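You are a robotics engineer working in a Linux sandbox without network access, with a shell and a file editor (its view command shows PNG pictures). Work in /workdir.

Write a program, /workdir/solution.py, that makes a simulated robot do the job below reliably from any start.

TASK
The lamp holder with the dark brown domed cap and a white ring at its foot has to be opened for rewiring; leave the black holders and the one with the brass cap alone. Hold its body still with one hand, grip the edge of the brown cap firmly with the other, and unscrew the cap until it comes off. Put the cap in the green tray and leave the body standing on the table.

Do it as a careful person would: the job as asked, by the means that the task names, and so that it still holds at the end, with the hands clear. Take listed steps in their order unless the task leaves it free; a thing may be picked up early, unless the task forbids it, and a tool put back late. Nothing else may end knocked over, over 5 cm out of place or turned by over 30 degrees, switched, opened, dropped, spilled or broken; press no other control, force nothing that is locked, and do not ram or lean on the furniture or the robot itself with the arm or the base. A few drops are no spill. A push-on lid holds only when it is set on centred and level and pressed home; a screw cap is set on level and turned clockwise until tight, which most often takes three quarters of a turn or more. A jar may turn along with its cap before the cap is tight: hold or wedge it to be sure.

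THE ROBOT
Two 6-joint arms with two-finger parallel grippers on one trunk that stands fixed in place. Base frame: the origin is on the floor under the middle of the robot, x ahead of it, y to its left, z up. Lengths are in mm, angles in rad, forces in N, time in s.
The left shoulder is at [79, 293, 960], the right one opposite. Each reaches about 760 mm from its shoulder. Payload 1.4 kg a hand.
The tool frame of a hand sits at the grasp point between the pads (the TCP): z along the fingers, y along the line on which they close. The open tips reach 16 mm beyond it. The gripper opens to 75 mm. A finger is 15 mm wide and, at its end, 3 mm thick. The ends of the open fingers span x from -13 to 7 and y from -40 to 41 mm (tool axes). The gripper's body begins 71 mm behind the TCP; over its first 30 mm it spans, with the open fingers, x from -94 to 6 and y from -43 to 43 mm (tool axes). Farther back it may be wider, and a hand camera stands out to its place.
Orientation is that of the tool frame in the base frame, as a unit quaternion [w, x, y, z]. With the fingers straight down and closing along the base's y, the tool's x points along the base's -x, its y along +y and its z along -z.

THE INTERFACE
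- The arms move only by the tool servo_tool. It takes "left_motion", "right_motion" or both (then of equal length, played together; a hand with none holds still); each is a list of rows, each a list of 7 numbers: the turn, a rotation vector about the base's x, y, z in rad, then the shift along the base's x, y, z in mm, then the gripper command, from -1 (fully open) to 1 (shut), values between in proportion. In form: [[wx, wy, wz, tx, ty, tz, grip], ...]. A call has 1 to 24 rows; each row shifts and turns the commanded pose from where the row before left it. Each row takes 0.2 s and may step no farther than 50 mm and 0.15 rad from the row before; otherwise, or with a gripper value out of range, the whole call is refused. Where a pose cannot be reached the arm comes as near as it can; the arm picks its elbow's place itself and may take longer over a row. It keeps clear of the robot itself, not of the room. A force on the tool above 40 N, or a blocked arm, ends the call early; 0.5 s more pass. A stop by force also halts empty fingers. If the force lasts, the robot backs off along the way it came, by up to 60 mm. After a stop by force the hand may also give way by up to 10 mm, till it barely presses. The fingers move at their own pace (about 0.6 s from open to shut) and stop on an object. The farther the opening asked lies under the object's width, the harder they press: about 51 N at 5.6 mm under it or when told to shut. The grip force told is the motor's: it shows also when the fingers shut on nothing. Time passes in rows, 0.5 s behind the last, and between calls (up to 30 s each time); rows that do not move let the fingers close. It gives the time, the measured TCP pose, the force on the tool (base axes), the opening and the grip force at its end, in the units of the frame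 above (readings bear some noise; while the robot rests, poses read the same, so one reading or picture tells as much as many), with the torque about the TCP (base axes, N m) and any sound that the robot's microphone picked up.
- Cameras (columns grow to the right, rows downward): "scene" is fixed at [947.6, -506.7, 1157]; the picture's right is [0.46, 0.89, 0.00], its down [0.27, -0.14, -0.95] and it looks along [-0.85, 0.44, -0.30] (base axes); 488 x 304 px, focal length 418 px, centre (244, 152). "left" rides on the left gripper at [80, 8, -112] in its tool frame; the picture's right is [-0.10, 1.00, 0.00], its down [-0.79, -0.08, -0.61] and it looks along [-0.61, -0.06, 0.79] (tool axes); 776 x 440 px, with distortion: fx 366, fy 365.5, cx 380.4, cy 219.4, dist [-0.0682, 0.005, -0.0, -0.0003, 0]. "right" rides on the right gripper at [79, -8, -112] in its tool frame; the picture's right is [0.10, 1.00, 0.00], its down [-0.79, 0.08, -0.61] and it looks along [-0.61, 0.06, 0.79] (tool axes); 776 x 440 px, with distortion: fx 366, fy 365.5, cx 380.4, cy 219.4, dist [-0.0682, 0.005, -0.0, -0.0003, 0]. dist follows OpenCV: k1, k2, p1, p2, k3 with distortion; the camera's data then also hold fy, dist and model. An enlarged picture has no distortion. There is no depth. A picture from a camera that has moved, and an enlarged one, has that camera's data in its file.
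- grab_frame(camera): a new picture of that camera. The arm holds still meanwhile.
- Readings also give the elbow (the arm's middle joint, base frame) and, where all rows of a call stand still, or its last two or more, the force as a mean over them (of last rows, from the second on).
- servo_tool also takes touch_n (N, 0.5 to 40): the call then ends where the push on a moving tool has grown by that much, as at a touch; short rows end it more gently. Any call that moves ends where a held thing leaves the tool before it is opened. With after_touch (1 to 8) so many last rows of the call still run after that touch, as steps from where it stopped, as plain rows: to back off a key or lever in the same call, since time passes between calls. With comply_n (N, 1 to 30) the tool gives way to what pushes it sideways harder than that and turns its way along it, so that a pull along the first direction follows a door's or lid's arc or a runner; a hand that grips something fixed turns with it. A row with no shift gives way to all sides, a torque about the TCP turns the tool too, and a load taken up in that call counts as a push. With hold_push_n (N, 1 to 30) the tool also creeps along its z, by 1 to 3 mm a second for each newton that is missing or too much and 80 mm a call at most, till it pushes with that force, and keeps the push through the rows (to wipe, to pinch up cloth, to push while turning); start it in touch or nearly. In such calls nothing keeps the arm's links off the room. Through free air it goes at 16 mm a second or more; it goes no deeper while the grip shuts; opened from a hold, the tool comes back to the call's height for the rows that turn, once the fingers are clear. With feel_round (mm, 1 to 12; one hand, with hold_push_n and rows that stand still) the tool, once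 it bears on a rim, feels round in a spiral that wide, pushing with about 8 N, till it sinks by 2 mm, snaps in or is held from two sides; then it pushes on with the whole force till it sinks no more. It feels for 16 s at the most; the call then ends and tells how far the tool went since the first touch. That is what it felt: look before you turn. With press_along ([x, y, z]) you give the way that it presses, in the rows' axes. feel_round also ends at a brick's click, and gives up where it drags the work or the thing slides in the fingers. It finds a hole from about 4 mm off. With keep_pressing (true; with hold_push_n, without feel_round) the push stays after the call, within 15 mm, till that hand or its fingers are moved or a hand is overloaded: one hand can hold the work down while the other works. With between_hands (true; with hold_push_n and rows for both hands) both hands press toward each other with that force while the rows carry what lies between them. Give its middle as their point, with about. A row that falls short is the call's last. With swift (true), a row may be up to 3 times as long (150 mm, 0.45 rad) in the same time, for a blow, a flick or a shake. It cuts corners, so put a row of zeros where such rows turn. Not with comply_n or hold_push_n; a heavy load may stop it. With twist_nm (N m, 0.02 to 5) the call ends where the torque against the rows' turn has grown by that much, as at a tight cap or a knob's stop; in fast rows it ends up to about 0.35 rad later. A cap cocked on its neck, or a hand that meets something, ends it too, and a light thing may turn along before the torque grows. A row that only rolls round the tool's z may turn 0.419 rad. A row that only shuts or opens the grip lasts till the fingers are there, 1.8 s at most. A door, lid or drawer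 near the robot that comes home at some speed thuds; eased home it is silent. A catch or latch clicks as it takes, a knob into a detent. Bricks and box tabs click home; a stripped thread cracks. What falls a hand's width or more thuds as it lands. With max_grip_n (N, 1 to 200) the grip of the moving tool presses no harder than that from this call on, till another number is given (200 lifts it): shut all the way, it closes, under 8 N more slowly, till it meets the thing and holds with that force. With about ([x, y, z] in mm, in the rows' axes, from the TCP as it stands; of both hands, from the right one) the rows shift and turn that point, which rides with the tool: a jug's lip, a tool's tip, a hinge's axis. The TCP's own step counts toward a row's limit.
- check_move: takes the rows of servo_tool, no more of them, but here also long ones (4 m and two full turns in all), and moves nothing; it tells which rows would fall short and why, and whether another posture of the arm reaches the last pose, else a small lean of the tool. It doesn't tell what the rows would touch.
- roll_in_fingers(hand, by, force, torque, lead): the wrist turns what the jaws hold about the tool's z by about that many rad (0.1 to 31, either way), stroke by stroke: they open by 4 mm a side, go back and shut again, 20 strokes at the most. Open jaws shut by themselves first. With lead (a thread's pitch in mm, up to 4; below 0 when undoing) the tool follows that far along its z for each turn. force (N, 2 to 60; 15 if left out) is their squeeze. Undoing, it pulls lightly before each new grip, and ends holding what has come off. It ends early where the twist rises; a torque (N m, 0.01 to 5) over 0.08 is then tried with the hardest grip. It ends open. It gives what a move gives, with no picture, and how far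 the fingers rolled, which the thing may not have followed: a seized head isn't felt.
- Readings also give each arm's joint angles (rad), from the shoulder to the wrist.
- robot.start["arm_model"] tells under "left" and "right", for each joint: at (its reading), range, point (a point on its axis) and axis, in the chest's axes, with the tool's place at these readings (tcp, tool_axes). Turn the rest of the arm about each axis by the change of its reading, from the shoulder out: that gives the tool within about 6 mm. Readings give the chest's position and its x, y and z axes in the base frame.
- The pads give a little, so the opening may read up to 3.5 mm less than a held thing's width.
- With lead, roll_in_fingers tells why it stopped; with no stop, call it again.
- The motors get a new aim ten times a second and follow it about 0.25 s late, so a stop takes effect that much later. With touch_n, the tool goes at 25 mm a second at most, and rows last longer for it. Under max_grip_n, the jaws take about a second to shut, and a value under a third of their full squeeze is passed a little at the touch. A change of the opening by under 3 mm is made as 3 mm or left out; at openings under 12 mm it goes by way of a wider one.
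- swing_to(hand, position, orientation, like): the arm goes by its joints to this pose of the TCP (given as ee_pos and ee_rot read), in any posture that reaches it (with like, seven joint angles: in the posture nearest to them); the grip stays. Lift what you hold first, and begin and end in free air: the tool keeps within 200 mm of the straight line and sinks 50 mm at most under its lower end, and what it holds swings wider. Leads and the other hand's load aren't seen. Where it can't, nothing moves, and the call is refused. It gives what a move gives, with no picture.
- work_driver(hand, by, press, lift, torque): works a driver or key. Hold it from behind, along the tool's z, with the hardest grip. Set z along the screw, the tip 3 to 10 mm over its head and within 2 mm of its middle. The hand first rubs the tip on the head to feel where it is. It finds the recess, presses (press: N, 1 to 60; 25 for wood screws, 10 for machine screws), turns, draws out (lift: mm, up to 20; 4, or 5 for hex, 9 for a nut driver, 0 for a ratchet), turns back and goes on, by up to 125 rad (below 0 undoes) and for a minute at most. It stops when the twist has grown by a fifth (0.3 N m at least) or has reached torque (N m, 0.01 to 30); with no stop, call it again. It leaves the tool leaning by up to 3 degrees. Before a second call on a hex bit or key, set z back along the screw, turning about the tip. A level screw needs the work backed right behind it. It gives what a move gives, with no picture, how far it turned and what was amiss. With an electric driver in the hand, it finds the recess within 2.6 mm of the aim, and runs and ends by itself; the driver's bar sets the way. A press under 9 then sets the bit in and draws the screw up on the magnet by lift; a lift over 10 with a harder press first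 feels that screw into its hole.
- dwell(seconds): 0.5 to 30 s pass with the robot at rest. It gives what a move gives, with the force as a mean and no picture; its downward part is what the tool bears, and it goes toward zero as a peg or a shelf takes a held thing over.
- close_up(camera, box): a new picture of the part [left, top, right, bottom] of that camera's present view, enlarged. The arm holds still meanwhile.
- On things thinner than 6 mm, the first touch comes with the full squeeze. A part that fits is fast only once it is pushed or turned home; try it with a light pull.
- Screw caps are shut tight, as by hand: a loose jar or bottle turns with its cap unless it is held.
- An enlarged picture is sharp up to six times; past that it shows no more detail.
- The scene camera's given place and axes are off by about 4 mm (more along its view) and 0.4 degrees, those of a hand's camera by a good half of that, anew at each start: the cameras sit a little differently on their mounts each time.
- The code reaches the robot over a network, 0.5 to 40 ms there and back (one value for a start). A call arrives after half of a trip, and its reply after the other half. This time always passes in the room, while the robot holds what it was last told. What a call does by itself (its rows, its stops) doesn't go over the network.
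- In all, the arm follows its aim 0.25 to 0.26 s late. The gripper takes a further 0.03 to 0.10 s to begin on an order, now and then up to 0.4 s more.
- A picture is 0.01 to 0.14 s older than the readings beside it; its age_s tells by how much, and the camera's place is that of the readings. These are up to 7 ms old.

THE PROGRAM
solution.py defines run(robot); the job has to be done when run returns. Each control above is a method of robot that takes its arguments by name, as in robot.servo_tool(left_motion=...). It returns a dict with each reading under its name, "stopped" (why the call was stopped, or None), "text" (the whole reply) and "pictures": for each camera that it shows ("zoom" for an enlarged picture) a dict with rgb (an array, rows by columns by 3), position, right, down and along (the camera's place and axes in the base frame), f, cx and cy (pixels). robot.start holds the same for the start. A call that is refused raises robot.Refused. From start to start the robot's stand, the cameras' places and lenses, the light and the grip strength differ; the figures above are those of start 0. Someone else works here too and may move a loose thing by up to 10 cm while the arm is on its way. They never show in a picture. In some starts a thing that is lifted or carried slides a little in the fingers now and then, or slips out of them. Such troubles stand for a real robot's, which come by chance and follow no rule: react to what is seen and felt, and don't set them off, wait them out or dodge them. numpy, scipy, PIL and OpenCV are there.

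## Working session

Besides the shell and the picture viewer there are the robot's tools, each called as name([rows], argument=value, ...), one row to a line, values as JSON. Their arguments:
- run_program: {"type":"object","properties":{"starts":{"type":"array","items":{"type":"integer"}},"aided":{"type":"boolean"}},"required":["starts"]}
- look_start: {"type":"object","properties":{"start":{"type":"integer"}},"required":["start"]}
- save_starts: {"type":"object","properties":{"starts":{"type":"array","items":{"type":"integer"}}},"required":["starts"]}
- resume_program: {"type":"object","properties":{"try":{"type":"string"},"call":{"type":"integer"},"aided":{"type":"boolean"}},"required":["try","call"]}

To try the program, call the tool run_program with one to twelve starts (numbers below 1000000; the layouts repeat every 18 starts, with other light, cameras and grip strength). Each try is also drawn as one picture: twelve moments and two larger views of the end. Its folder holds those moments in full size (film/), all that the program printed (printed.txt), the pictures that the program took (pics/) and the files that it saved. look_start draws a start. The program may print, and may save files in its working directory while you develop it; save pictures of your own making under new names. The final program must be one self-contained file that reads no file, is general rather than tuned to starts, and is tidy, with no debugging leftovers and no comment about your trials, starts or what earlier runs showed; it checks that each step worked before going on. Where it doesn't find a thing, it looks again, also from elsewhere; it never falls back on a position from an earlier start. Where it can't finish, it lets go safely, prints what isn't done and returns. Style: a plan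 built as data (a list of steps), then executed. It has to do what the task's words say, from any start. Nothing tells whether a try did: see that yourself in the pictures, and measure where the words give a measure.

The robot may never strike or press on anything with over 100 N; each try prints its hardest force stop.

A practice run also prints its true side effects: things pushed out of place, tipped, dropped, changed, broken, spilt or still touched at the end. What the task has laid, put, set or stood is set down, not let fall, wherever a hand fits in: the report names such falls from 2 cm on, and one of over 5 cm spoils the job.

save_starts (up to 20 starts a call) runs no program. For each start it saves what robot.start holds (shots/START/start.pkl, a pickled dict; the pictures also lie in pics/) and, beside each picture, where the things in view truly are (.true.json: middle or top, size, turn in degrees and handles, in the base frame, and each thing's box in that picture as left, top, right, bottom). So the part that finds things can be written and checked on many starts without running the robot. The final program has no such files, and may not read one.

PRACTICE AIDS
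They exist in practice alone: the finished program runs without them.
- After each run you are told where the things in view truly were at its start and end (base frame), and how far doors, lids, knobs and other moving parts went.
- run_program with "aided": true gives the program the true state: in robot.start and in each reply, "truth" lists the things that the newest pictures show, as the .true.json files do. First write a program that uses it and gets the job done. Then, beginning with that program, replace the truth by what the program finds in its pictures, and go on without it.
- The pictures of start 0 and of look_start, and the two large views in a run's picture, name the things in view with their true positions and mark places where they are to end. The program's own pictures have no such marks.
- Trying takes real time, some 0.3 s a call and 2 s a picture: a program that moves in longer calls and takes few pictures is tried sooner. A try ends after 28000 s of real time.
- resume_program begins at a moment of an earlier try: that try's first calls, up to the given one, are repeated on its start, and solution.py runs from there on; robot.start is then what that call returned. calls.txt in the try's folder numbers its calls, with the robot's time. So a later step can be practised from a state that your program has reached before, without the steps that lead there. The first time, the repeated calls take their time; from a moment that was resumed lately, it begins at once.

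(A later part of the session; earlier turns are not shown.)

View /workdir/pics/a.png

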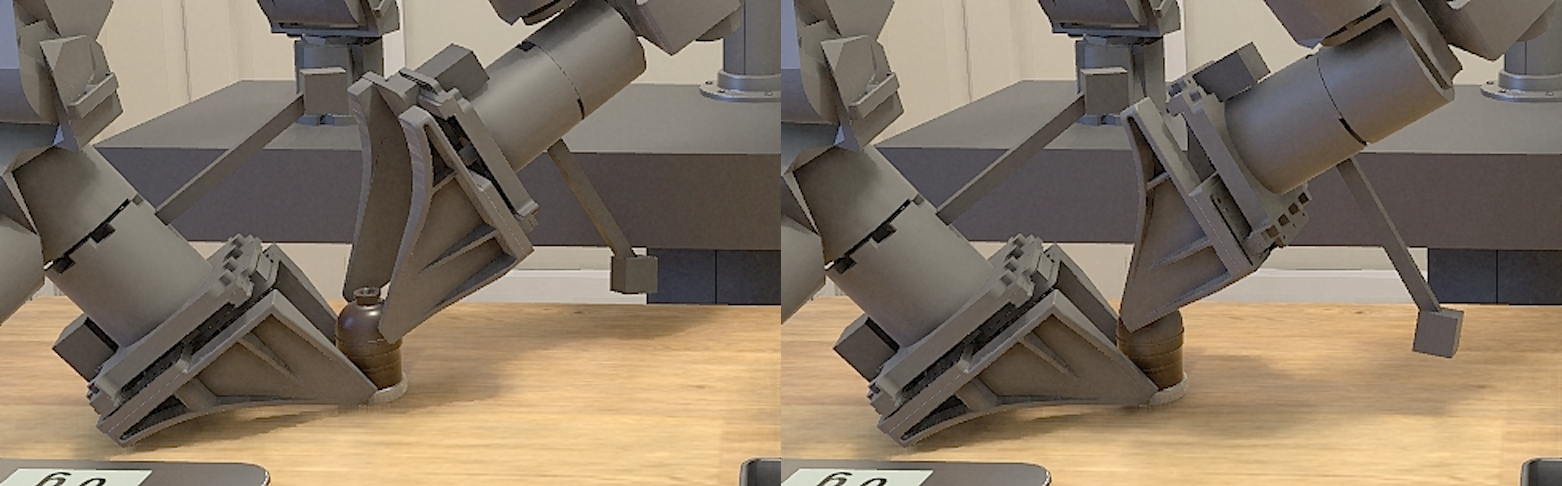

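```bash
cd /workdir && ls && cat build.sh && cat src/a_base.py && cat src/b_vis.py
```

```text
__pycache__
build.sh
dbg.py
devlib.py
dump.py
exp1.py
exp2.py
fing.pkl
geo.py
kin.py
lib.py
mont.py
ov.py
pics
runs
shots
show.py
solution.py
src
start0
t1.py
t10.py
t11.py
t2.py
t3.py
t4.py
t5.py
t6.py
t7.py
t8.py
t9.py
vis.py
#!/bin/bash
# build.sh FILE: debug build with FILE as the job
cd /workdir && cat src/a_base.py src/b_vis.py src/c_arm.py "$@" src/z_debug.py > solution.py && python -m py_compile solution.py
"""Unscrews the cap of the brown lamp holder and lays it in the green tray."""
import cv2
import numpy as np
from scipy.spatial.transform import Rotation

UP = np.array([0.0, 0.0, 1.0])

# Outlines as (radius, height) from foot to top, and the circles that show as edges within them:
# (radius, height, 1 where the side toward the foot is the brighter one).
BODY = np.array([(18.0, 0.0), (18.0, 6.7), (16.3, 6.9), (16.3, 26.9), (17.1, 27.0), (17.1, 33.1),
                 (15.0, 33.2), (15.0, 41.0)])
CAP = np.array([(17.65, 0.0), (17.65, 2.1), (17.15, 2.4), (17.1, 4.7), (16.7, 7.7), (15.65, 10.7),
                (13.8, 13.7), (11.1, 16.1), (6.1, 18.1), (6.1, 20.2), (6.8, 20.3), (6.8, 23.7)])
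BODY_CREASES = ((16.3, 6.9, 1),)
CAP_CREASES = ((4.8, 23.7, 0), (6.8, 23.7, 0))
CAP_SEAT = 33.3

# The corner of a fingertip on the camera's side, in the tool frame of shut fingers.
TIP = np.array([5.5, 0.0, 15.5])
# Edges of a finger's silhouette: from, to, and the way out of the finger.
FINGER_EDGES = np.array([
    [(4.4, 0.06, 15.5), (-4.6, 0.06, 15.5), (0, -1, 0)],
    [(-7.1, 0.06, 13.8), (-20.0, 0.06, -1.2), (0, -1, 0)],
    [(5.5, 3.03, 13.9), (5.5, 6.3, -4.5), (0, 1, 0)],
    [(5.5, 1.0, 15.4), (5.5, 2.1, 15.4), (0.7, 0, 0.7)]])
# How far each joint trails its command through friction, in rad.
JOINT_LAG = np.array([0.0035, 0.012, 0.009, 0.009, 0.007, 0.006])


class Trouble(Exception):
    """A step did not have its effect."""


def unit(v):
    v = np.asarray(v, float)
    return v / np.maximum(np.linalg.norm(v, axis=-1, keepdims=True), 1e-9)


def turn(rotvec):
    return Rotation.from_rotvec(rotvec).as_matrix()


def rotvec(rotation):
    return Rotation.from_matrix(rotation).as_rotvec()


def heading(degrees):
    return np.array([np.cos(np.radians(degrees)), np.sin(np.radians(degrees)), 0.0])


def frame(position=(0, 0, 0), rotation=np.eye(3)):
    pose = np.eye(4)
    pose[:3, :3], pose[:3, 3] = rotation, position
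    return pose


def place(pose, points):
    return np.asarray(points, float) @ pose[:3, :3].T + pose[:3, 3]


def standing(foot, axis):
    """The frame of a round thing from its foot and its axis."""
    cross = np.cross(UP, axis)
    return frame(foot, turn(unit(cross) * np.arctan2(np.linalg.norm(cross), axis[2])))


def posture(azimuth, lean, tip=(0, 0, 0)):
    """A tool pose with level jaws and its fingertips at tip.

    The camera is on the side opposite to the azimuth; a lean above zero tips it up over the
    fingertips, one below zero tips it down behind them. Angles are in degrees.
    """
    rotation = turn(np.radians(azimuth) * UP) @ turn((0, np.radians(lean), 0)) @ np.diag([-1.0, 1, -1])
    return frame(np.asarray(tip, float) - rotation @ TIP, rotation)


def grasp(azimuth, lean, height, past):
    """A posture at a standing thing, its fingertips so high and so far past the axis."""
    return posture(azimuth, lean, height * UP - np.sign(lean) * past * heading(azimuth))


def raised(pose, height):
    return frame(height * UP) @ pose


def tip_gap(pose, other):
    return np.linalg.norm(place(pose, TIP) - place(other, TIP))


def angle_gap(pose, other):
    return np.degrees(np.linalg.norm(rotvec(pose[:3, :3] @ other[:3, :3].T)))


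class View:
    """A picture together with the geometry of its camera."""

    def __init__(self, picture, shift=(0, 0, 0)):
        self.rgb = np.asarray(picture["rgb"])
        self.height, self.width = self.rgb.shape[:2]
        self.position = np.asarray(picture["position"], float) + shift
        u, _, vt = np.linalg.svd(np.array([picture[k] for k in ("right", "down", "along")], float))
        self.axes = u @ vt
        self.focal = np.array([picture["f"], picture.get("fy") or picture["f"]], float)
        self.centre = np.array([picture["cx"], picture["cy"]], float)
        dist = picture.get("dist")
        self.k1, self.k2 = (0.0, 0.0) if dist is None else dist[:2]
        self.tone = cv2.GaussianBlur(np.log(self.rgb.astype(np.float32) + 25), (0, 0), 0.7)

    def project(self, points):
        local = (np.asarray(points, float) - self.position) @ self.axes.T
        xy = local[..., :2] / np.maximum(local[..., 2:], 1e-3)
        r2 = np.minimum((xy ** 2).sum(-1, keepdims=True), 3.0)
        return xy * (1 + self.k1 * r2 + self.k2 * r2 ** 2) * self.focal + self.centre

    def ray(self, pixels):
        seen = (np.asarray(pixels, float) - self.centre) / self.focal
        xy = seen
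        for _ in range(6):
            r2 = (xy ** 2).sum(-1, keepdims=True)
            xy = seen / (1 + self.k1 * r2 + self.k2 * r2 ** 2)
        return unit(np.concatenate([xy, np.ones_like(xy[..., :1])], -1) @ self.axes)

    def inside(self, pixels, margin=2):
        return ((pixels > margin) & (pixels < (self.width - margin, self.height - margin))).all(-1)

    def scale(self, point):
        """Pixels per mm at a point."""
        return self.focal[0] / max((point - self.position) @ self.axes[2], 1.0)

    def sample(self, pixels, image=None):
        image = self.tone if image is None else image
        flat = np.asarray(pixels, np.float32).reshape(-1, 2) - 0.5
        count = len(flat)
        flat = np.resize(flat, (-(-count // 1024) * 1024, 2)).reshape(-1, 1024, 2)
        values = cv2.remap(image, flat, None, cv2.INTER_LINEAR, borderMode=cv2.BORDER_REPLICATE)
        return values.reshape(-1, *image.shape[2:])[:count].reshape(*pixels.shape[:-1], *image.shape[2:])


def holder_shape(lift):
    """Profile and creases of the holder with its cap so far up; None stands for no cap."""
    if lift is None:
        return BODY, BODY_CREASES
    rim = CAP_SEAT + max(lift, 0.0)
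    neck = [(BODY[-1, 0], rim - 0.05)]
    creases = BODY_CREASES + tuple((r, z + rim, sign) for r, z, sign in CAP_CREASES)
    return np.vstack([BODY[:-1], neck, CAP + (0, rim)]), creases


def round_outline(eye, foot, axis, profile, creases):
    """Visible edges of a round thing: points, the way out across each, and the sign of the step."""
    towards = eye - foot
    eye_z = towards @ axis
    radial = towards - eye_z * axis
    eye_r = max(np.linalg.norm(radial), 1e-3)
    e1 = unit(radial + 1e-6 * np.cross(axis, (1, 0.3, 0)))
    axes = np.array([e1, np.cross(axis, e1), axis])
    step = np.diff(profile, axis=0)
    slope = np.arctan2(-step[:, 0], step[:, 1])
    rows = []
    for k, (r, z) in enumerate(profile):
        low = slope[k - 1] if k else -np.pi / 2
        high = slope[k] if k < len(slope) else np.pi / 2
        if high > low:
            phi = np.linspace(-np.pi, np.pi, max(12, int(r * 6)), endpoint=False)
            lean = np.arctan((eye_r * np.cos(phi) - r) / (z - eye_z + 1e-6))
            keep = (lean >= low) & (lean <= high)
            rows += [(r, z, a, b, int(z > 7)) for a, b in zip(phi[keep], lean[keep])]
        length = np.linalg.norm(step[k]) if k < len(slope) else 0
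        if length > 1.5:
            count = int(length / 1.1)
            for r1, z1 in profile[k] + np.outer((np.arange(count) + 0.5) / count, step[k]):
                c = (r1 + np.tan(high) * (z1 - eye_z)) / eye_r
                if abs(c) < 1:
                    rows += [(r1, z1, s * np.arccos(c), high, int(z1 > 7)) for s in (1, -1)]
    for r, z, sign in creases:
        for phi in np.linspace(-np.pi, np.pi, int(r * 6), endpoint=False):
            lean = np.arctan((eye_r * np.cos(phi) - r) / (z - eye_z + 1e-6))
            if sign and eye_r * np.cos(phi) > r + 0.25 * eye_r:
                rows.append((r, z, phi, lean + np.pi * (lean > 0), sign))
            elif not sign and eye_z - z > 0.3 * eye_r:
                rows.append((r, z, phi, lean, 0))
    r, z, phi, lean, signs = np.array(rows).T
    points = np.stack([r * np.cos(phi), r * np.sin(phi), z], -1)
    across = np.stack([np.cos(lean) * np.cos(phi), np.cos(lean) * np.sin(phi), np.sin(lean)], -1)
    way = unit((eye_r, 0, eye_z) - points)
    path = points[:, None] + way[:, None] * np.arange(1.0, 70, 1.0)[:, None]
    solid = np.interp(path[..., 2], profile[:, 1], profile[:, 0], left=0, right=0)
    seen = (np.hypot(path[..., 0], path[..., 1]) > solid - 0.12).all(1)
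    return foot + points[seen] @ axes, across[seen] @ axes, signs[seen]


def find_edges(view, pixels, normals, signs, reach):
    """Offset along each normal of the best edge within reach, and its strength."""
    steps = np.arange(-np.ceil(reach) - 1, np.ceil(reach) + 1.1, 0.5)
    along = np.stack([-normals[:, 1], normals[:, 0]], -1)
    line = pixels[:, None] + normals[:, None] * steps[:, None]
    tone = np.mean([view.sample(line + along[:, None] * s) for s in (-2.0, -1.0, 0.0, 1.0, 2.0)], 0)
    change = tone[:, 4:] - tone[:, :-4]
    steps = steps[2:-2]
    strength = np.sqrt((change ** 2).mean(-1))
    strength = np.where(change.mean(-1) * signs[:, None] < 0, 0.35 * strength, strength)
    peak = np.zeros_like(strength, bool)
    peak[:, 1:-1] = (strength[:, 1:-1] >= strength[:, :-2]) & (strength[:, 1:-1] >= strength[:, 2:])
    merit = np.where(peak, np.sqrt(strength) * np.exp(-0.5 * (steps / (0.8 * reach)) ** 2), 0)
    best = merit.argmax(1).clip(1, len(steps) - 2)
    rows = np.arange(len(pixels))
    a, b, c = (strength[rows, best + k] for k in (-1, 0, 1))
    fine = 0.25 * (a - c) / np.minimum(a - 2 * b + c, -1e-6)
    return steps[best] + fine.clip(-0.3, 0.3), np.where(merit[rows, best] > 0, b, 0)


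def image_normals(view, points, across):
    pixels = view.project(points)
    tangent = np.cross(across, points - view.position)
    along = unit(view.project(points + 0.1 * unit(tangent)) - pixels)
    normals = np.stack([-along[:, 1], along[:, 0]], -1)
    outward = ((view.project(points + 0.1 * across) - pixels) * normals).sum(-1, keepdims=True)
    return pixels, normals * np.sign(outward)


def fit_edges(view, outline, prior, reaches):
    """Moves an outline onto the picture's edges.

    outline(x) gives points, directions and signs for the parameters x, and how each parameter
    moves each point; prior is (start, mean, sigma).
    Returns the parameters, their standard errors and the share of the outline that was found.
    """
    x, mean, sigma = (np.array(v, float) for v in prior)
    for reach in reaches:
        points, across, signs, motions = outline(x)
        scale = view.scale(points.mean(0))
        pixels, normals = image_normals(view, points, across)
        usable = view.inside(pixels, 4)
        if usable.sum() < 15:
            return x, sigma, 0.0
        points, pixels, normals, signs = points[usable], pixels[usable], normals[usable], signs[usable]
        offsets, strength = find_edges(view, pixels, normals, signs, max(reach * scale, 1.6))
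        moved = points + 0.01 * motions[:, usable]
        jacobian = ((view.project(moved) - pixels) * normals).sum(-1).T / 0.01
        trust = np.clip((strength - 0.02) / 0.2, 0, 1)
        noise = max(0.3 * reach * scale, 0.55)
        delta = np.zeros_like(x)
        for _ in range(5):
            residual = offsets - jacobian @ delta
            weight = trust / (1 + (residual / noise) ** 2) ** 2 / (2.5 * noise) ** 2
            information = (jacobian.T * weight) @ jacobian + np.diag(sigma ** -2)
            delta = np.linalg.solve(information, (jacobian.T * weight) @ offsets + (mean - x) / sigma ** 2)
        x = x + delta
    found = (np.abs(residual) < 2 * noise) & (strength > 0.05)
    DEBUG('fit', pixels, normals, offsets, found, points, residual / scale)
    return x, np.sqrt(np.diag(np.linalg.inv(information))), found.mean()


def search_outline(view, points, across, signs, shifts):
    """The one of these shifts that lays an outline best onto the picture's edges."""
    pixels, normals = image_normals(view, points, across)
    middle = points.mean(0)
    gap = max(1.0 * view.scale(middle), 1.2)
    soft = cv2.GaussianBlur(view.tone.mean(-1), (0, 0), 0.6 * gap)
    placed = view.project(points + shifts[:, None])
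    change = view.sample(placed + gap * normals, soft) - view.sample(placed - gap * normals, soft)
    merit = np.where(signs != 0, change * signs, 0.5 * np.abs(change)).clip(-0.15, 0.45)
    score = (merit * view.inside(placed)).mean(1)
    return shifts[score.argmax()], score.max()


def fit_holder(view, guess, lift, spread, lean_spread, lift_spread):
    """The holder near a guess: its frame, the lift of its cap, and the share of its outline that shows."""
    middle, leans = place(guess, 30 * UP), guess[:3, :2].T

    def pose(x):
        axis = turn(x[3:5] @ leans) @ guess[:3, 2]
        return middle + x[:3] - 30 * axis, axis

    def outline(x):
        foot, axis = pose(x)
        points, across, signs = round_outline(view.position, foot, axis, *holder_shape(None if lift is None else lift + x[5]))
        on_cap = ((points - foot) @ axis > CAP_SEAT - 0.05) & (lift is not None)
        motions = [*(np.tile(way, (len(points), 1)) for way in np.eye(3)),
                   *(np.cross(way, points - middle - x[:3]) for way in leans), np.outer(on_cap, axis)]
        return points, across, signs, np.array(motions)

    x = np.zeros(6)
    if spread > 2:
        sight = unit(middle - view.position)
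        right = unit(np.cross(view.axes[1], sight))
        basis = np.array([right, np.cross(sight, right), sight])
        for span, pitch, depth in ((spread, 1.5, np.linspace(-1, 1, 5) * min(spread, 24)),
                                   (2.0, 0.7, np.linspace(-1, 1, 7) * min(spread, 8))):
            side = np.arange(-span, span + 0.1, pitch)
            shifts = np.stack(np.meshgrid(side, side, depth), -1).reshape(-1, 3) @ basis
            x[:3] += search_outline(view, *(v[::2] for v in outline(x)[:3]), shifts)[0]
    sigma = [spread] * 3 + [np.radians(lean_spread)] * 2 + [max(lift_spread, 0.01)]
    x, error, share = fit_edges(view, outline, (x, np.zeros(6), sigma), (2.0, 1.5, 1.0, 0.7, 0.5, 0.4))
    return standing(*pose(x)), None if lift is None else max(lift + x[5], 0.0), share


def camera_shift(view, pose, opening):
    """Where a hand's camera truly sits against its given place, told by the fingertips (tool axes)."""
    steps = np.linspace(0, 1, 9)[:, None, None]
    start, end, out = FINGER_EDGES.transpose(1, 0, 2)
    along = unit(end - start)
    out = unit(out - (out * along).sum(-1, keepdims=True) * along)
    points = (start + steps * (end - start)).reshape(-1, 3) + (0, opening / 2, 0)
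    across = np.tile(out, (len(steps), 1))
    tangents = np.tile(along, (len(steps), 1))
    points, across, tangents = (np.vstack([v, v * (1, -1, 1)]) for v in (points, across, tangents))
    points, across, tangents = place(pose, points), across @ pose[:3, :3].T, tangents @ pose[:3, :3].T
    square = unit(np.cross(tangents, points - view.position))
    across = square * np.sign((square * across).sum(-1, keepdims=True))
    signs = np.ones(len(points))
    side = np.arange(-8, 8.1, 0.8)
    shifts = np.stack(np.meshgrid(side, side, (-5, 0, 5)), -1).reshape(-1, 3) @ view.axes
    start = search_outline(view, points, across, signs, shifts)[0]
    motions = np.tile(np.eye(3)[:, None], (1, len(points), 1))
    shift, _, share = fit_edges(view, lambda x: (points + x, across, signs, motions),
                                (start, np.zeros(3), np.full(3, 3.0)), (1.2, 0.8, 0.5, 0.4))
    return -shift @ pose[:3, :3], share
```

```bash
cd /workdir && cat src/c_arm.py && cat src/z_debug.py && cat exp2.py && cat lib.py ov.py show.py dbg.py
```

```text
class Hand:
    """One arm with its gripper and its camera. All poses are in the terms of this arm's readings."""

    def __init__(self, robot, name, readings):
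        self.robot, self.name, self.readings = robot, name, readings
        self.aim = self.pose
        self.grip = -1.0
        self.lead = np.array([-JOINT_LAG, JOINT_LAG])
        model = robot.start["arm_model"][name]
        moving = np.ptp(model["range"], axis=1) > 0
        self.moving = moving
        self.chain = [np.array(model[key], float)[moving] for key in ("at", "point", "axis")]
        self.tool = np.array(model["tcp"], float)
        self.base = self.chain[1][0] + robot.start["chest position"]
        self.lens = View(robot.start["pictures"][name])
        self.lens_pose = self.pose
        self.lens_shift = np.zeros(3)

    @property
    def pose(self):
        w, x, y, z = self.readings[self.name + "_ee_rot"]
        return frame(self.readings[self.name + "_ee_pos"], Rotation.from_quat((x, y, z, w)).as_matrix())

    @property
    def opening(self):
        return self.readings[self.name + "_opening"]

    def call(self, control, **arguments):
        reply = getattr(self.robot, control)(**arguments)
        self.readings.update(reply)
        return reply

    def jacobian(self, joints):
        """Turn and shift of the tool for each joint."""
        moved, points, axes = np.eye(4), [], []
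        for angle, at, point, axis in zip(joints, *self.chain):
            points.append(place(moved, point))
            axes.append(moved[:3, :3] @ axis)
            rotation = turn(unit(axis) * (angle - at))
            moved = moved @ frame(point - rotation @ point, rotation)
        return np.hstack([axes, np.cross(axes, place(moved, self.tool) - points)]).T

    def joint_step(self, joints, start, end):
        weight = np.repeat([200.0, 1.0], 3)
        jacobian = self.jacobian(joints) * weight[:, None]
        return np.linalg.solve(jacobian.T @ jacobian + 25 * np.eye(6), jacobian.T @ (row(start, end) * weight))

    def follow(self, aims, **options):
        """Sends the commanded pose through these poses."""
        rows = []
        for aim in aims:
            step = row(self.aim, aim)
            parts = int(max(np.linalg.norm(step[:3]) / 0.14, np.linalg.norm(step[3:]) / 45)) + 1
            rows += [[*map(float, step / parts), self.grip]] * parts
            self.aim = aim
        for first in range(0, len(rows), 24):
            reply = self.call("servo_tool", **{self.name + "_motion": rows[first:first + 24]}, **options)
            if reply["stopped"]:
                self.aim = self.pose
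                raise Trouble(f"the {self.name} hand was stopped: {reply['stopped']}")

    def move(self, target, speed=25.0, free=True):
        """Takes the fingertips straight to a pose, leading each joint by as much as its friction holds back."""
        start = self.pose
        spin = rotvec(target[:3, :3] @ start[:3, :3].T)
        count = int(max(tip_gap(start, target) / speed, np.linalg.norm(spin) / min(0.012 * speed, 0.11))) + 1
        joints = np.array(self.readings[self.name + "_joint angles"])[self.moving]
        owed, way, before, aims = np.zeros(6), np.zeros(6), start, []
        for share in np.arange(1, count + 1) / count:
            rotation = turn(share * spin) @ start[:3, :3]
            tip = (1 - share) * place(start, TIP) + share * place(target, TIP)
            pose = frame(tip - rotation @ TIP, rotation)
            step = self.joint_step(joints, before, pose)
            joints, owed, before = joints + step, owed + step, pose
            way = np.where(np.abs(owed) > 0.12 * JOINT_LAG + 0.0004, np.sign(owed), way)
            owed[way == np.sign(owed)] = 0
            lead = self.jacobian(joints) @ (self.lead[1] * (way > 0) + self.lead[0] * (way < 0))
            aims.append(frame(pose[:3, 3] + lead[3:], turn(lead[:3]) @ rotation))
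        self.follow(aims)
        if free:
            short = np.clip(self.joint_step(joints, self.pose, target), -0.5 * JOINT_LAG, 0.5 * JOINT_LAG)
            self.lead += 0.4 * short * np.array([way < 0, way > 0])
            self.lead = np.clip(self.lead, np.outer((-2, 0), JOINT_LAG), np.outer((0, 2), JOINT_LAG))
        DEBUG('move', self, target)

    def settle(self, target, speed=8.0, within=1.0):
        """Moves to a pose and corrects what the arm falls short of it."""
        for _ in range(4):
            self.move(target, speed)
            if tip_gap(self.pose, target) < within:
                break

    def touch_down(self, most):
        """Lowers the hand till the table stops it; tells whether it did."""
        start = self.pose
        for depth in np.arange(3.0, most + 6, 3.0):
            self.move(raised(start, -depth), 3.0, free=False)
            if place(self.pose, TIP)[2] - place(start, TIP)[2] + depth > 3.5:
                self.follow([self.pose])
                return True
        return False

    def set_opening(self, opening, force=200):
        """Opens or shuts the fingers while the arm rests."""
        self.grip = float(np.clip(1 - opening / 37.5, -1, 1))
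        rest = self.pose
        for _ in range(6):
            before = self.opening
            self.follow([rest] * 2, max_grip_n=force)
            if abs(self.opening - opening) < 2 or abs(self.opening - before) < 0.3:
                break

    def view(self, picture):
        return View(picture, self.pose[:3, :3] @ self.lens_shift)

    def look(self):
        return self.view(self.call("grab_frame", camera=self.name)["pictures"][self.name])

    def look_at(self, point, radius):
        """An enlarged view of a ball of space."""
        point = place(self.lens_pose @ np.linalg.inv(self.pose), point)
        size = np.array([self.lens.width, self.lens.height])
        half = size / 2 * np.clip(2 * radius * self.lens.scale(point) / size[1], 0.2, 1)
        middle = np.clip(self.lens.project(point), half, size - half)
        box = [int(v) for v in (*(middle - half), *(middle + half))]
        return self.view(self.call("close_up", camera=self.name, box=box)["pictures"]["zoom"])

    def calibrate(self):
        """Finds the true place of the camera on the hand; the fingers must stand before a light ground."""
        self.lens_shift = np.zeros(3)
        view = self.look_at(place(self.pose, (0, 0, 8)), 0.3 * self.opening + 14)
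        shift, share = camera_shift(view, self.pose, self.opening)
        DEBUG('note', f'{self.name} lens {shift} {share:.2f}')
        if share < 0.7:
            raise Trouble(f"the {self.name} fingertips do not show clearly")
        self.lens_shift = shift

    def locate(self, guess, spread, lean_spread, lift=0.0, lift_spread=0.0):
        """The frame of the holder near a guess and the lift of its cap."""
        view = self.look_at(place(guess, 28 * UP), 36 + spread)
        DEBUG('data', view.position, guess, lift, spread, lean_spread, lift_spread)
        found, lift, share = fit_holder(view, guess, lift, spread, lean_spread, lift_spread)
        DEBUG('note', f'{self.name} sees foot {found[:3, 3]} moved {found[:3, 3] - guess[:3, 3]} axis {np.degrees(found[:2, 2])} lift {lift and round(lift, 2)} share {share:.2f}')
        if share < 0.35:
            raise Trouble("the holder is not where it was seen")
        return found, lift


def row(start, end):
    """Turn and shift from one pose to another."""
    return np.concatenate([rotvec(end[:3, :3] @ start[:3, :3].T), end[:3, 3] - start[:3, 3]])


import pickle as _pickle
np.set_printoptions(precision=1, suppress=True, linewidth=200)
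_LOG, _TXT = [], open('trace.txt', 'w')


def DEBUG(kind, *a):
    if kind == 'fit':
        if _LOG: _LOG[-1].setdefault('fits', []).append(a)
    elif kind == 'note':
        _TXT.write(f'[{len(_LOG) - 1}] {a[0]}\n')
        if _LOG: _LOG[-1].setdefault('notes', []).append(a[0])
    elif kind == 'data':
        if _LOG: _LOG[-1].setdefault('data', []).append(a)
    elif kind == 'move':
        h, t = a; r = h.readings
        _TXT.write(f"   #{_Spy.n} {h.name[0]} t{r['time']:.0f} tip {place(h.pose, TIP)} err {place(h.pose, TIP) - place(t, TIP)} {angle_gap(h.pose, t):.1f}deg F {r[h.name + '_ft_force']} M {r[h.name + '_moment']} op {h.opening}\n")
    _TXT.flush()


class _Spy:
    n = 0

    def __init__(self, robot):
        self.robot, self.start, self.st = robot, robot.start, dict(robot.start)
        self.Refused = robot.Refused

    def __getattr__(self, name):
        def call(**k):
            r = getattr(self.robot, name)(**k); _Spy.n += 1
            self.st.update(r)
            for cam, pic in r.get('pictures', {}).items():
                pic = dict(pic)
                _LOG.append(dict(name=k.get('camera', '') + ('_zoom' if cam == 'zoom' else ''), pic=pic, call=_Spy.n, st={a: b for a, b in self.st.items() if a != 'pictures'}))
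            ex = [l for l in r['text'].split('\n') if not l.startswith(('time', 'left_', 'right_', 'chest')) and 'allow a turn' not in l]
            if ex and name not in ('close_up', 'grab_frame'): _TXT.write(f'   #{_Spy.n} !! {ex}\n')
            return r
        return call


_run = run


def run(robot):
    try:
        _run(_Spy(robot))
    finally:
        _TXT.flush()
        _pickle.dump(_LOG, open('log.pkl', 'wb'))

def watch(robot, point, half=60):
    v = View(robot.start['pictures']['scene']); u = v.project(point)
    hv = half * v.height / v.width
    u = np.clip(u, (half, hv), (v.width - half, v.height - hv))
    robot.close_up(camera='scene', box=[int(u[0] - half), int(u[1] - hv), int(u[0] + half), int(u[1] + hv)])


def run(robot):
    readings = dict(robot.start)
    L, R = Hand(robot, 'left', readings), Hand(robot, 'right', readings)
    H = np.array([t['centre'] for t in robot.start['truth'] if t['name'] == 'brown lamp holder'][0]); H[2] = 760
    L.move(posture(0, 0, (280, 250, 960)))
    R.move(posture(0, -10, (280, -230, 960)))
    for h in (L, R):
        h.set_opening(45); h.calibrate()
    R.set_opening(75)
    W = np.array([min(H[0] - 110, 400), H[1] - 115, 760.])
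    az = np.degrees(np.arctan2(*(H - R.base)[1::-1]))
    F = frame(H); G = grasp(az, -35, 14, 5)
    for up, spread in ((90, 30), (50, 10), (10, 5)):
        R.settle(frame(-0.6 * up * heading(az)) @ raised(F @ G, up), 25 if up > 80 else 8, 3)
        F = R.locate(F, spread, 4)[0]
    R.settle(F @ G, 6, 2)
    R.set_opening(0, 25)
    DEBUG('note', f'picked {R.opening}')
    P = R.pose
    R.move(raised(P, 16), 6)
    az2 = np.degrees(np.arctan2(*(W - R.base)[1::-1]))
    Q = frame(W - H + F[:3, 3]) @ frame(rotation=turn(np.radians(az2 - az) * UP)) @ frame(-F[:3, 3]) @ P
    R.move(raised(Q, 16), 15)
    R.move(raised(Q, 7), 5, False)
    DEBUG('note', f'touch {R.touch_down(25)} at {place(R.pose, TIP)} expected {place(Q, TIP)}')
    R.set_opening(75)
    F = R.locate(R.pose @ np.linalg.inv(P) @ F, 12, 3)[0]
    R.move(raised(R.pose, 90), 12)
    AZ = -70
    G = grasp(AZ, 37.5, 11, 4)
    R.move(raised(F @ G, 110))
    R.set_opening(55)
    for up, spread in ((100, 30), (60, 10), (25, 5), (8, 3)):
        R.settle(raised(F @ G, up), 8, 3 if up > 10 else 1.5)
        F = R.locate(F, spread, 4)[0]
    R.settle(raised(F @ G, 8))
    DEBUG('note', f'touch {R.touch_down(25)} at {place(R.pose, TIP)} expected {place(F @ G, TIP)}')
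    F = R.locate(F, 3, 3)[0]
    DEBUG('note', f'tip in holder {place(np.linalg.inv(F) @ R.pose, TIP)}')
    R.set_opening(0)
    DEBUG('note', f'held {R.opening}')
    F = R.locate(F, 3, 3)[0]
    watch(robot, W + 30 * UP, 45)
    C = frame(W)
    back = lambda pose, d, up: frame(-d * heading(AZ) + up * UP) @ pose
    G = grasp(AZ, -59, 36, -2)
    L.move(back(C @ G, 90, 120))
    L.set_opening(55)
    for d, up, spread in ((70, 70, 30), (45, 35, 10), (25, 12, 5), (12, 3, 3)):
        L.settle(back(C @ G, d, up), 8, 2)
        C = L.locate(C, spread, 4)[0]
    ends = [grasp(AZ + rel, -59, 37, -2) for rel in (-22, 18)]
    L.settle(back(C @ ends[1], 6, 2), 8, 2)
    CB = L.locate(C, 8, 3)[0]
    L.settle(CB @ ends[1], 5, 2)
    CB = L.locate(CB, 3, 2)[0]
    watch(robot, W + 80 * UP, 130)
    L.set_opening(48)
    L.move(raised(C @ ends[0], 2), 10)
    CA = L.locate(C, 8, 3)[0]
    watch(robot, W + 80 * UP, 130)
    lift = 0
    for k in range(45):
        L.move(CA @ raised(ends[0], lift), 10)
        CA, lift = L.locate(CA, 3, 2, lift, 0.7)
        if tip_gap(L.pose, CA @ raised(ends[0], lift)) > 2.2:
            L.settle(CA @ raised(ends[0], lift), 5, 1.8)
        L.set_opening(0)
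        L.move(CB @ raised(ends[1], lift), 8, False)
        P, Q = L.pose, R.pose
        L.move(raised(P, 8), 4, False)
        rise = place(L.pose, TIP)[2] - place(P, TIP)[2], place(R.pose, TIP)[2] - place(Q, TIP)[2]
        DEBUG('note', f'stroke {k} {L.opening} hold {R.opening} rise {np.array(rise)}')
        if rise[0] - rise[1] > 5.5:
            break
        L.move(P, 4, False)
        L.set_opening(48)
        CB, lift = L.locate(CB, 3, 2, lift, 0.7)
    watch(robot, W + 30 * UP, 45)
    watch(robot, W + 80 * UP, 130)
    L.look_at(place(CB, 30 * UP), 45)
    L.move(raised(L.pose, 4), 4)
    L.move(back(L.pose, 25, 3), 6)
    watch(robot, W + 30 * UP, 60)
    L.look_at(place(CB, 30 * UP), 45)
    L.move(back(L.pose, 40, 10), 10)
    watch(robot, W + 30 * UP, 45)
    L.look_at(place(CB, 30 * UP), 45)
    R.look_at(place(F, 30 * UP), 36)
exec(open('/workdir/src/a_base.py').read()+open('/workdir/src/b_vis.py').read()+open('/workdir/src/c_arm.py').read())
import pickle
np.set_printoptions(precision=2,suppress=True,linewidth=170)
LAST={}
def DEBUG(kind,*a): LAST[kind]=a
def tool(st,h):
    w,x,y,z=st[h+'_ee_rot']; return frame(st[h+'_ee_pos'],Rotation.from_quat((x,y,z,w)).as_matrix())
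"""ov.py RUN [size] idx...: fits drawn on the pictures"""
import pickle,cv2,numpy as np,sys
from dbg import tile
def over(e,size,label,dots=True):
    rgb=e['pic']['rgb']; H,W=rgb.shape[:2]
    if 'fits' in e:
        px,n,off,found=e['fits'][-1][:4]
        c=(px.min(0)+px.max(0))/2; r=max((px.max(0)-px.min(0)).max()*0.75,40)
    else: px=[];found=[]; c=np.array([W/2,H/2]); r=H*0.6
    s=size/2/r
    M=np.array([[s,0,size/2-s*c[0]+s/2-.5],[0,s,size/2-s*c[1]+s/2-.5]])
    im=cv2.warpAffine(rgb[:,:,::-1].copy(),M,(size,size),flags=cv2.INTER_CUBIC)
    im=(255*(im/255.)**0.65).astype(np.uint8)
    if dots:
      for p,f in zip(px,found):
        q=(p-c)*s+size/2; cv2.circle(im,(int(q[0]),int(q[1])),1,(0,255,0) if f else (0,0,255),-1)
    cv2.putText(im,label,(4,18),0,0.55,(0,255,255),2)
    return im
if __name__=='__main__':
    L=pickle.load(open(sys.argv[1]+'/log.pkl','rb')); size=int(sys.argv[2])
    idx=list(map(int,sys.argv[3:])) or range(len(L))
    tile([over(L[i],size,f"{i} {L[i]['name']}") for i in idx],min(len(idx),2000//size))
import pickle,cv2,numpy as np,sys
def sheet(ims,cols=3,w=660,out='pics/a.png',gam=0.75):
    T=[]
    for k,im in ims:
        h=int(w*440/776); s=min(w/im.shape[1],h/im.shape[0])
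        t=np.zeros((h,w,3),np.uint8); r=cv2.resize(im[:,:,::-1],None,fx=s,fy=s,interpolation=cv2.INTER_AREA if s<1 else cv2.INTER_CUBIC)[:h,:w]
        t[:r.shape[0],:r.shape[1]]=255*(r/255.)**gam
        cv2.putText(t,str(k),(4,18),0,0.6,(0,255,255),2); T.append(t)
    while len(T)%cols: T.append(T[0]*0)
    cv2.imwrite(out,np.vstack([np.hstack(T[i:i+cols]) for i in range(0,len(T),cols)]))
if __name__=='__main__':
    L=pickle.load(open(sys.argv[1]+'/log.pkl','rb'))
    idx=list(map(int,sys.argv[2:])) or range(len(L))
    sheet([(f"{i} {L[i]['name']}",L[i]['pic']['rgb']) for i in idx])
import pickle,cv2,numpy as np,json
import vis
from scipy.spatial.transform import Rotation as Rot
np.set_printoptions(precision=2,suppress=True,linewidth=170)
def pose(st,h):
    q=st[h+'_ee_rot']; return np.array(st[h+'_ee_pos']),Rot.from_quat([*q[1:],q[0]]).as_matrix()
def load(p):
    c=json.load(open(p+'.json')); c['rgb']=cv2.imread(p+'.png')[:,:,::-1].copy(); return c
def overlay(v,last,size=480,label=''):
    px,n,off,found=last[:4]
    c=(px.min(0)+px.max(0))/2; r=(px.max(0)-px.min(0)).max()*0.6; s=size/2/r
    M=np.array([[s,0,size/2-s*c[0]+s/2-.5],[0,s,size/2-s*c[1]+s/2-.5]])
    im=cv2.warpAffine(v.rgb[:,:,::-1].copy(),M,(size,size),flags=cv2.INTER_CUBIC)
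    im=(255*(im/255.)**0.7).astype(np.uint8)
    for p,f in zip(px,found):
        q=(p-c)*s+size/2; cv2.circle(im,(int(q[0]),int(q[1])),1,(0,255,0) if f else (0,0,255),-1)
    cv2.putText(im,label,(4,18),0,0.55,(0,255,255),2)
    return im
def tile(T,cols=4,out='pics/a.png'):
    T=list(T)
    while len(T)%cols: T.append(T[0]*0)
    cv2.imwrite(out,np.vstack([np.hstack(T[i:i+cols]) for i in range(0,len(T),cols)]))
```

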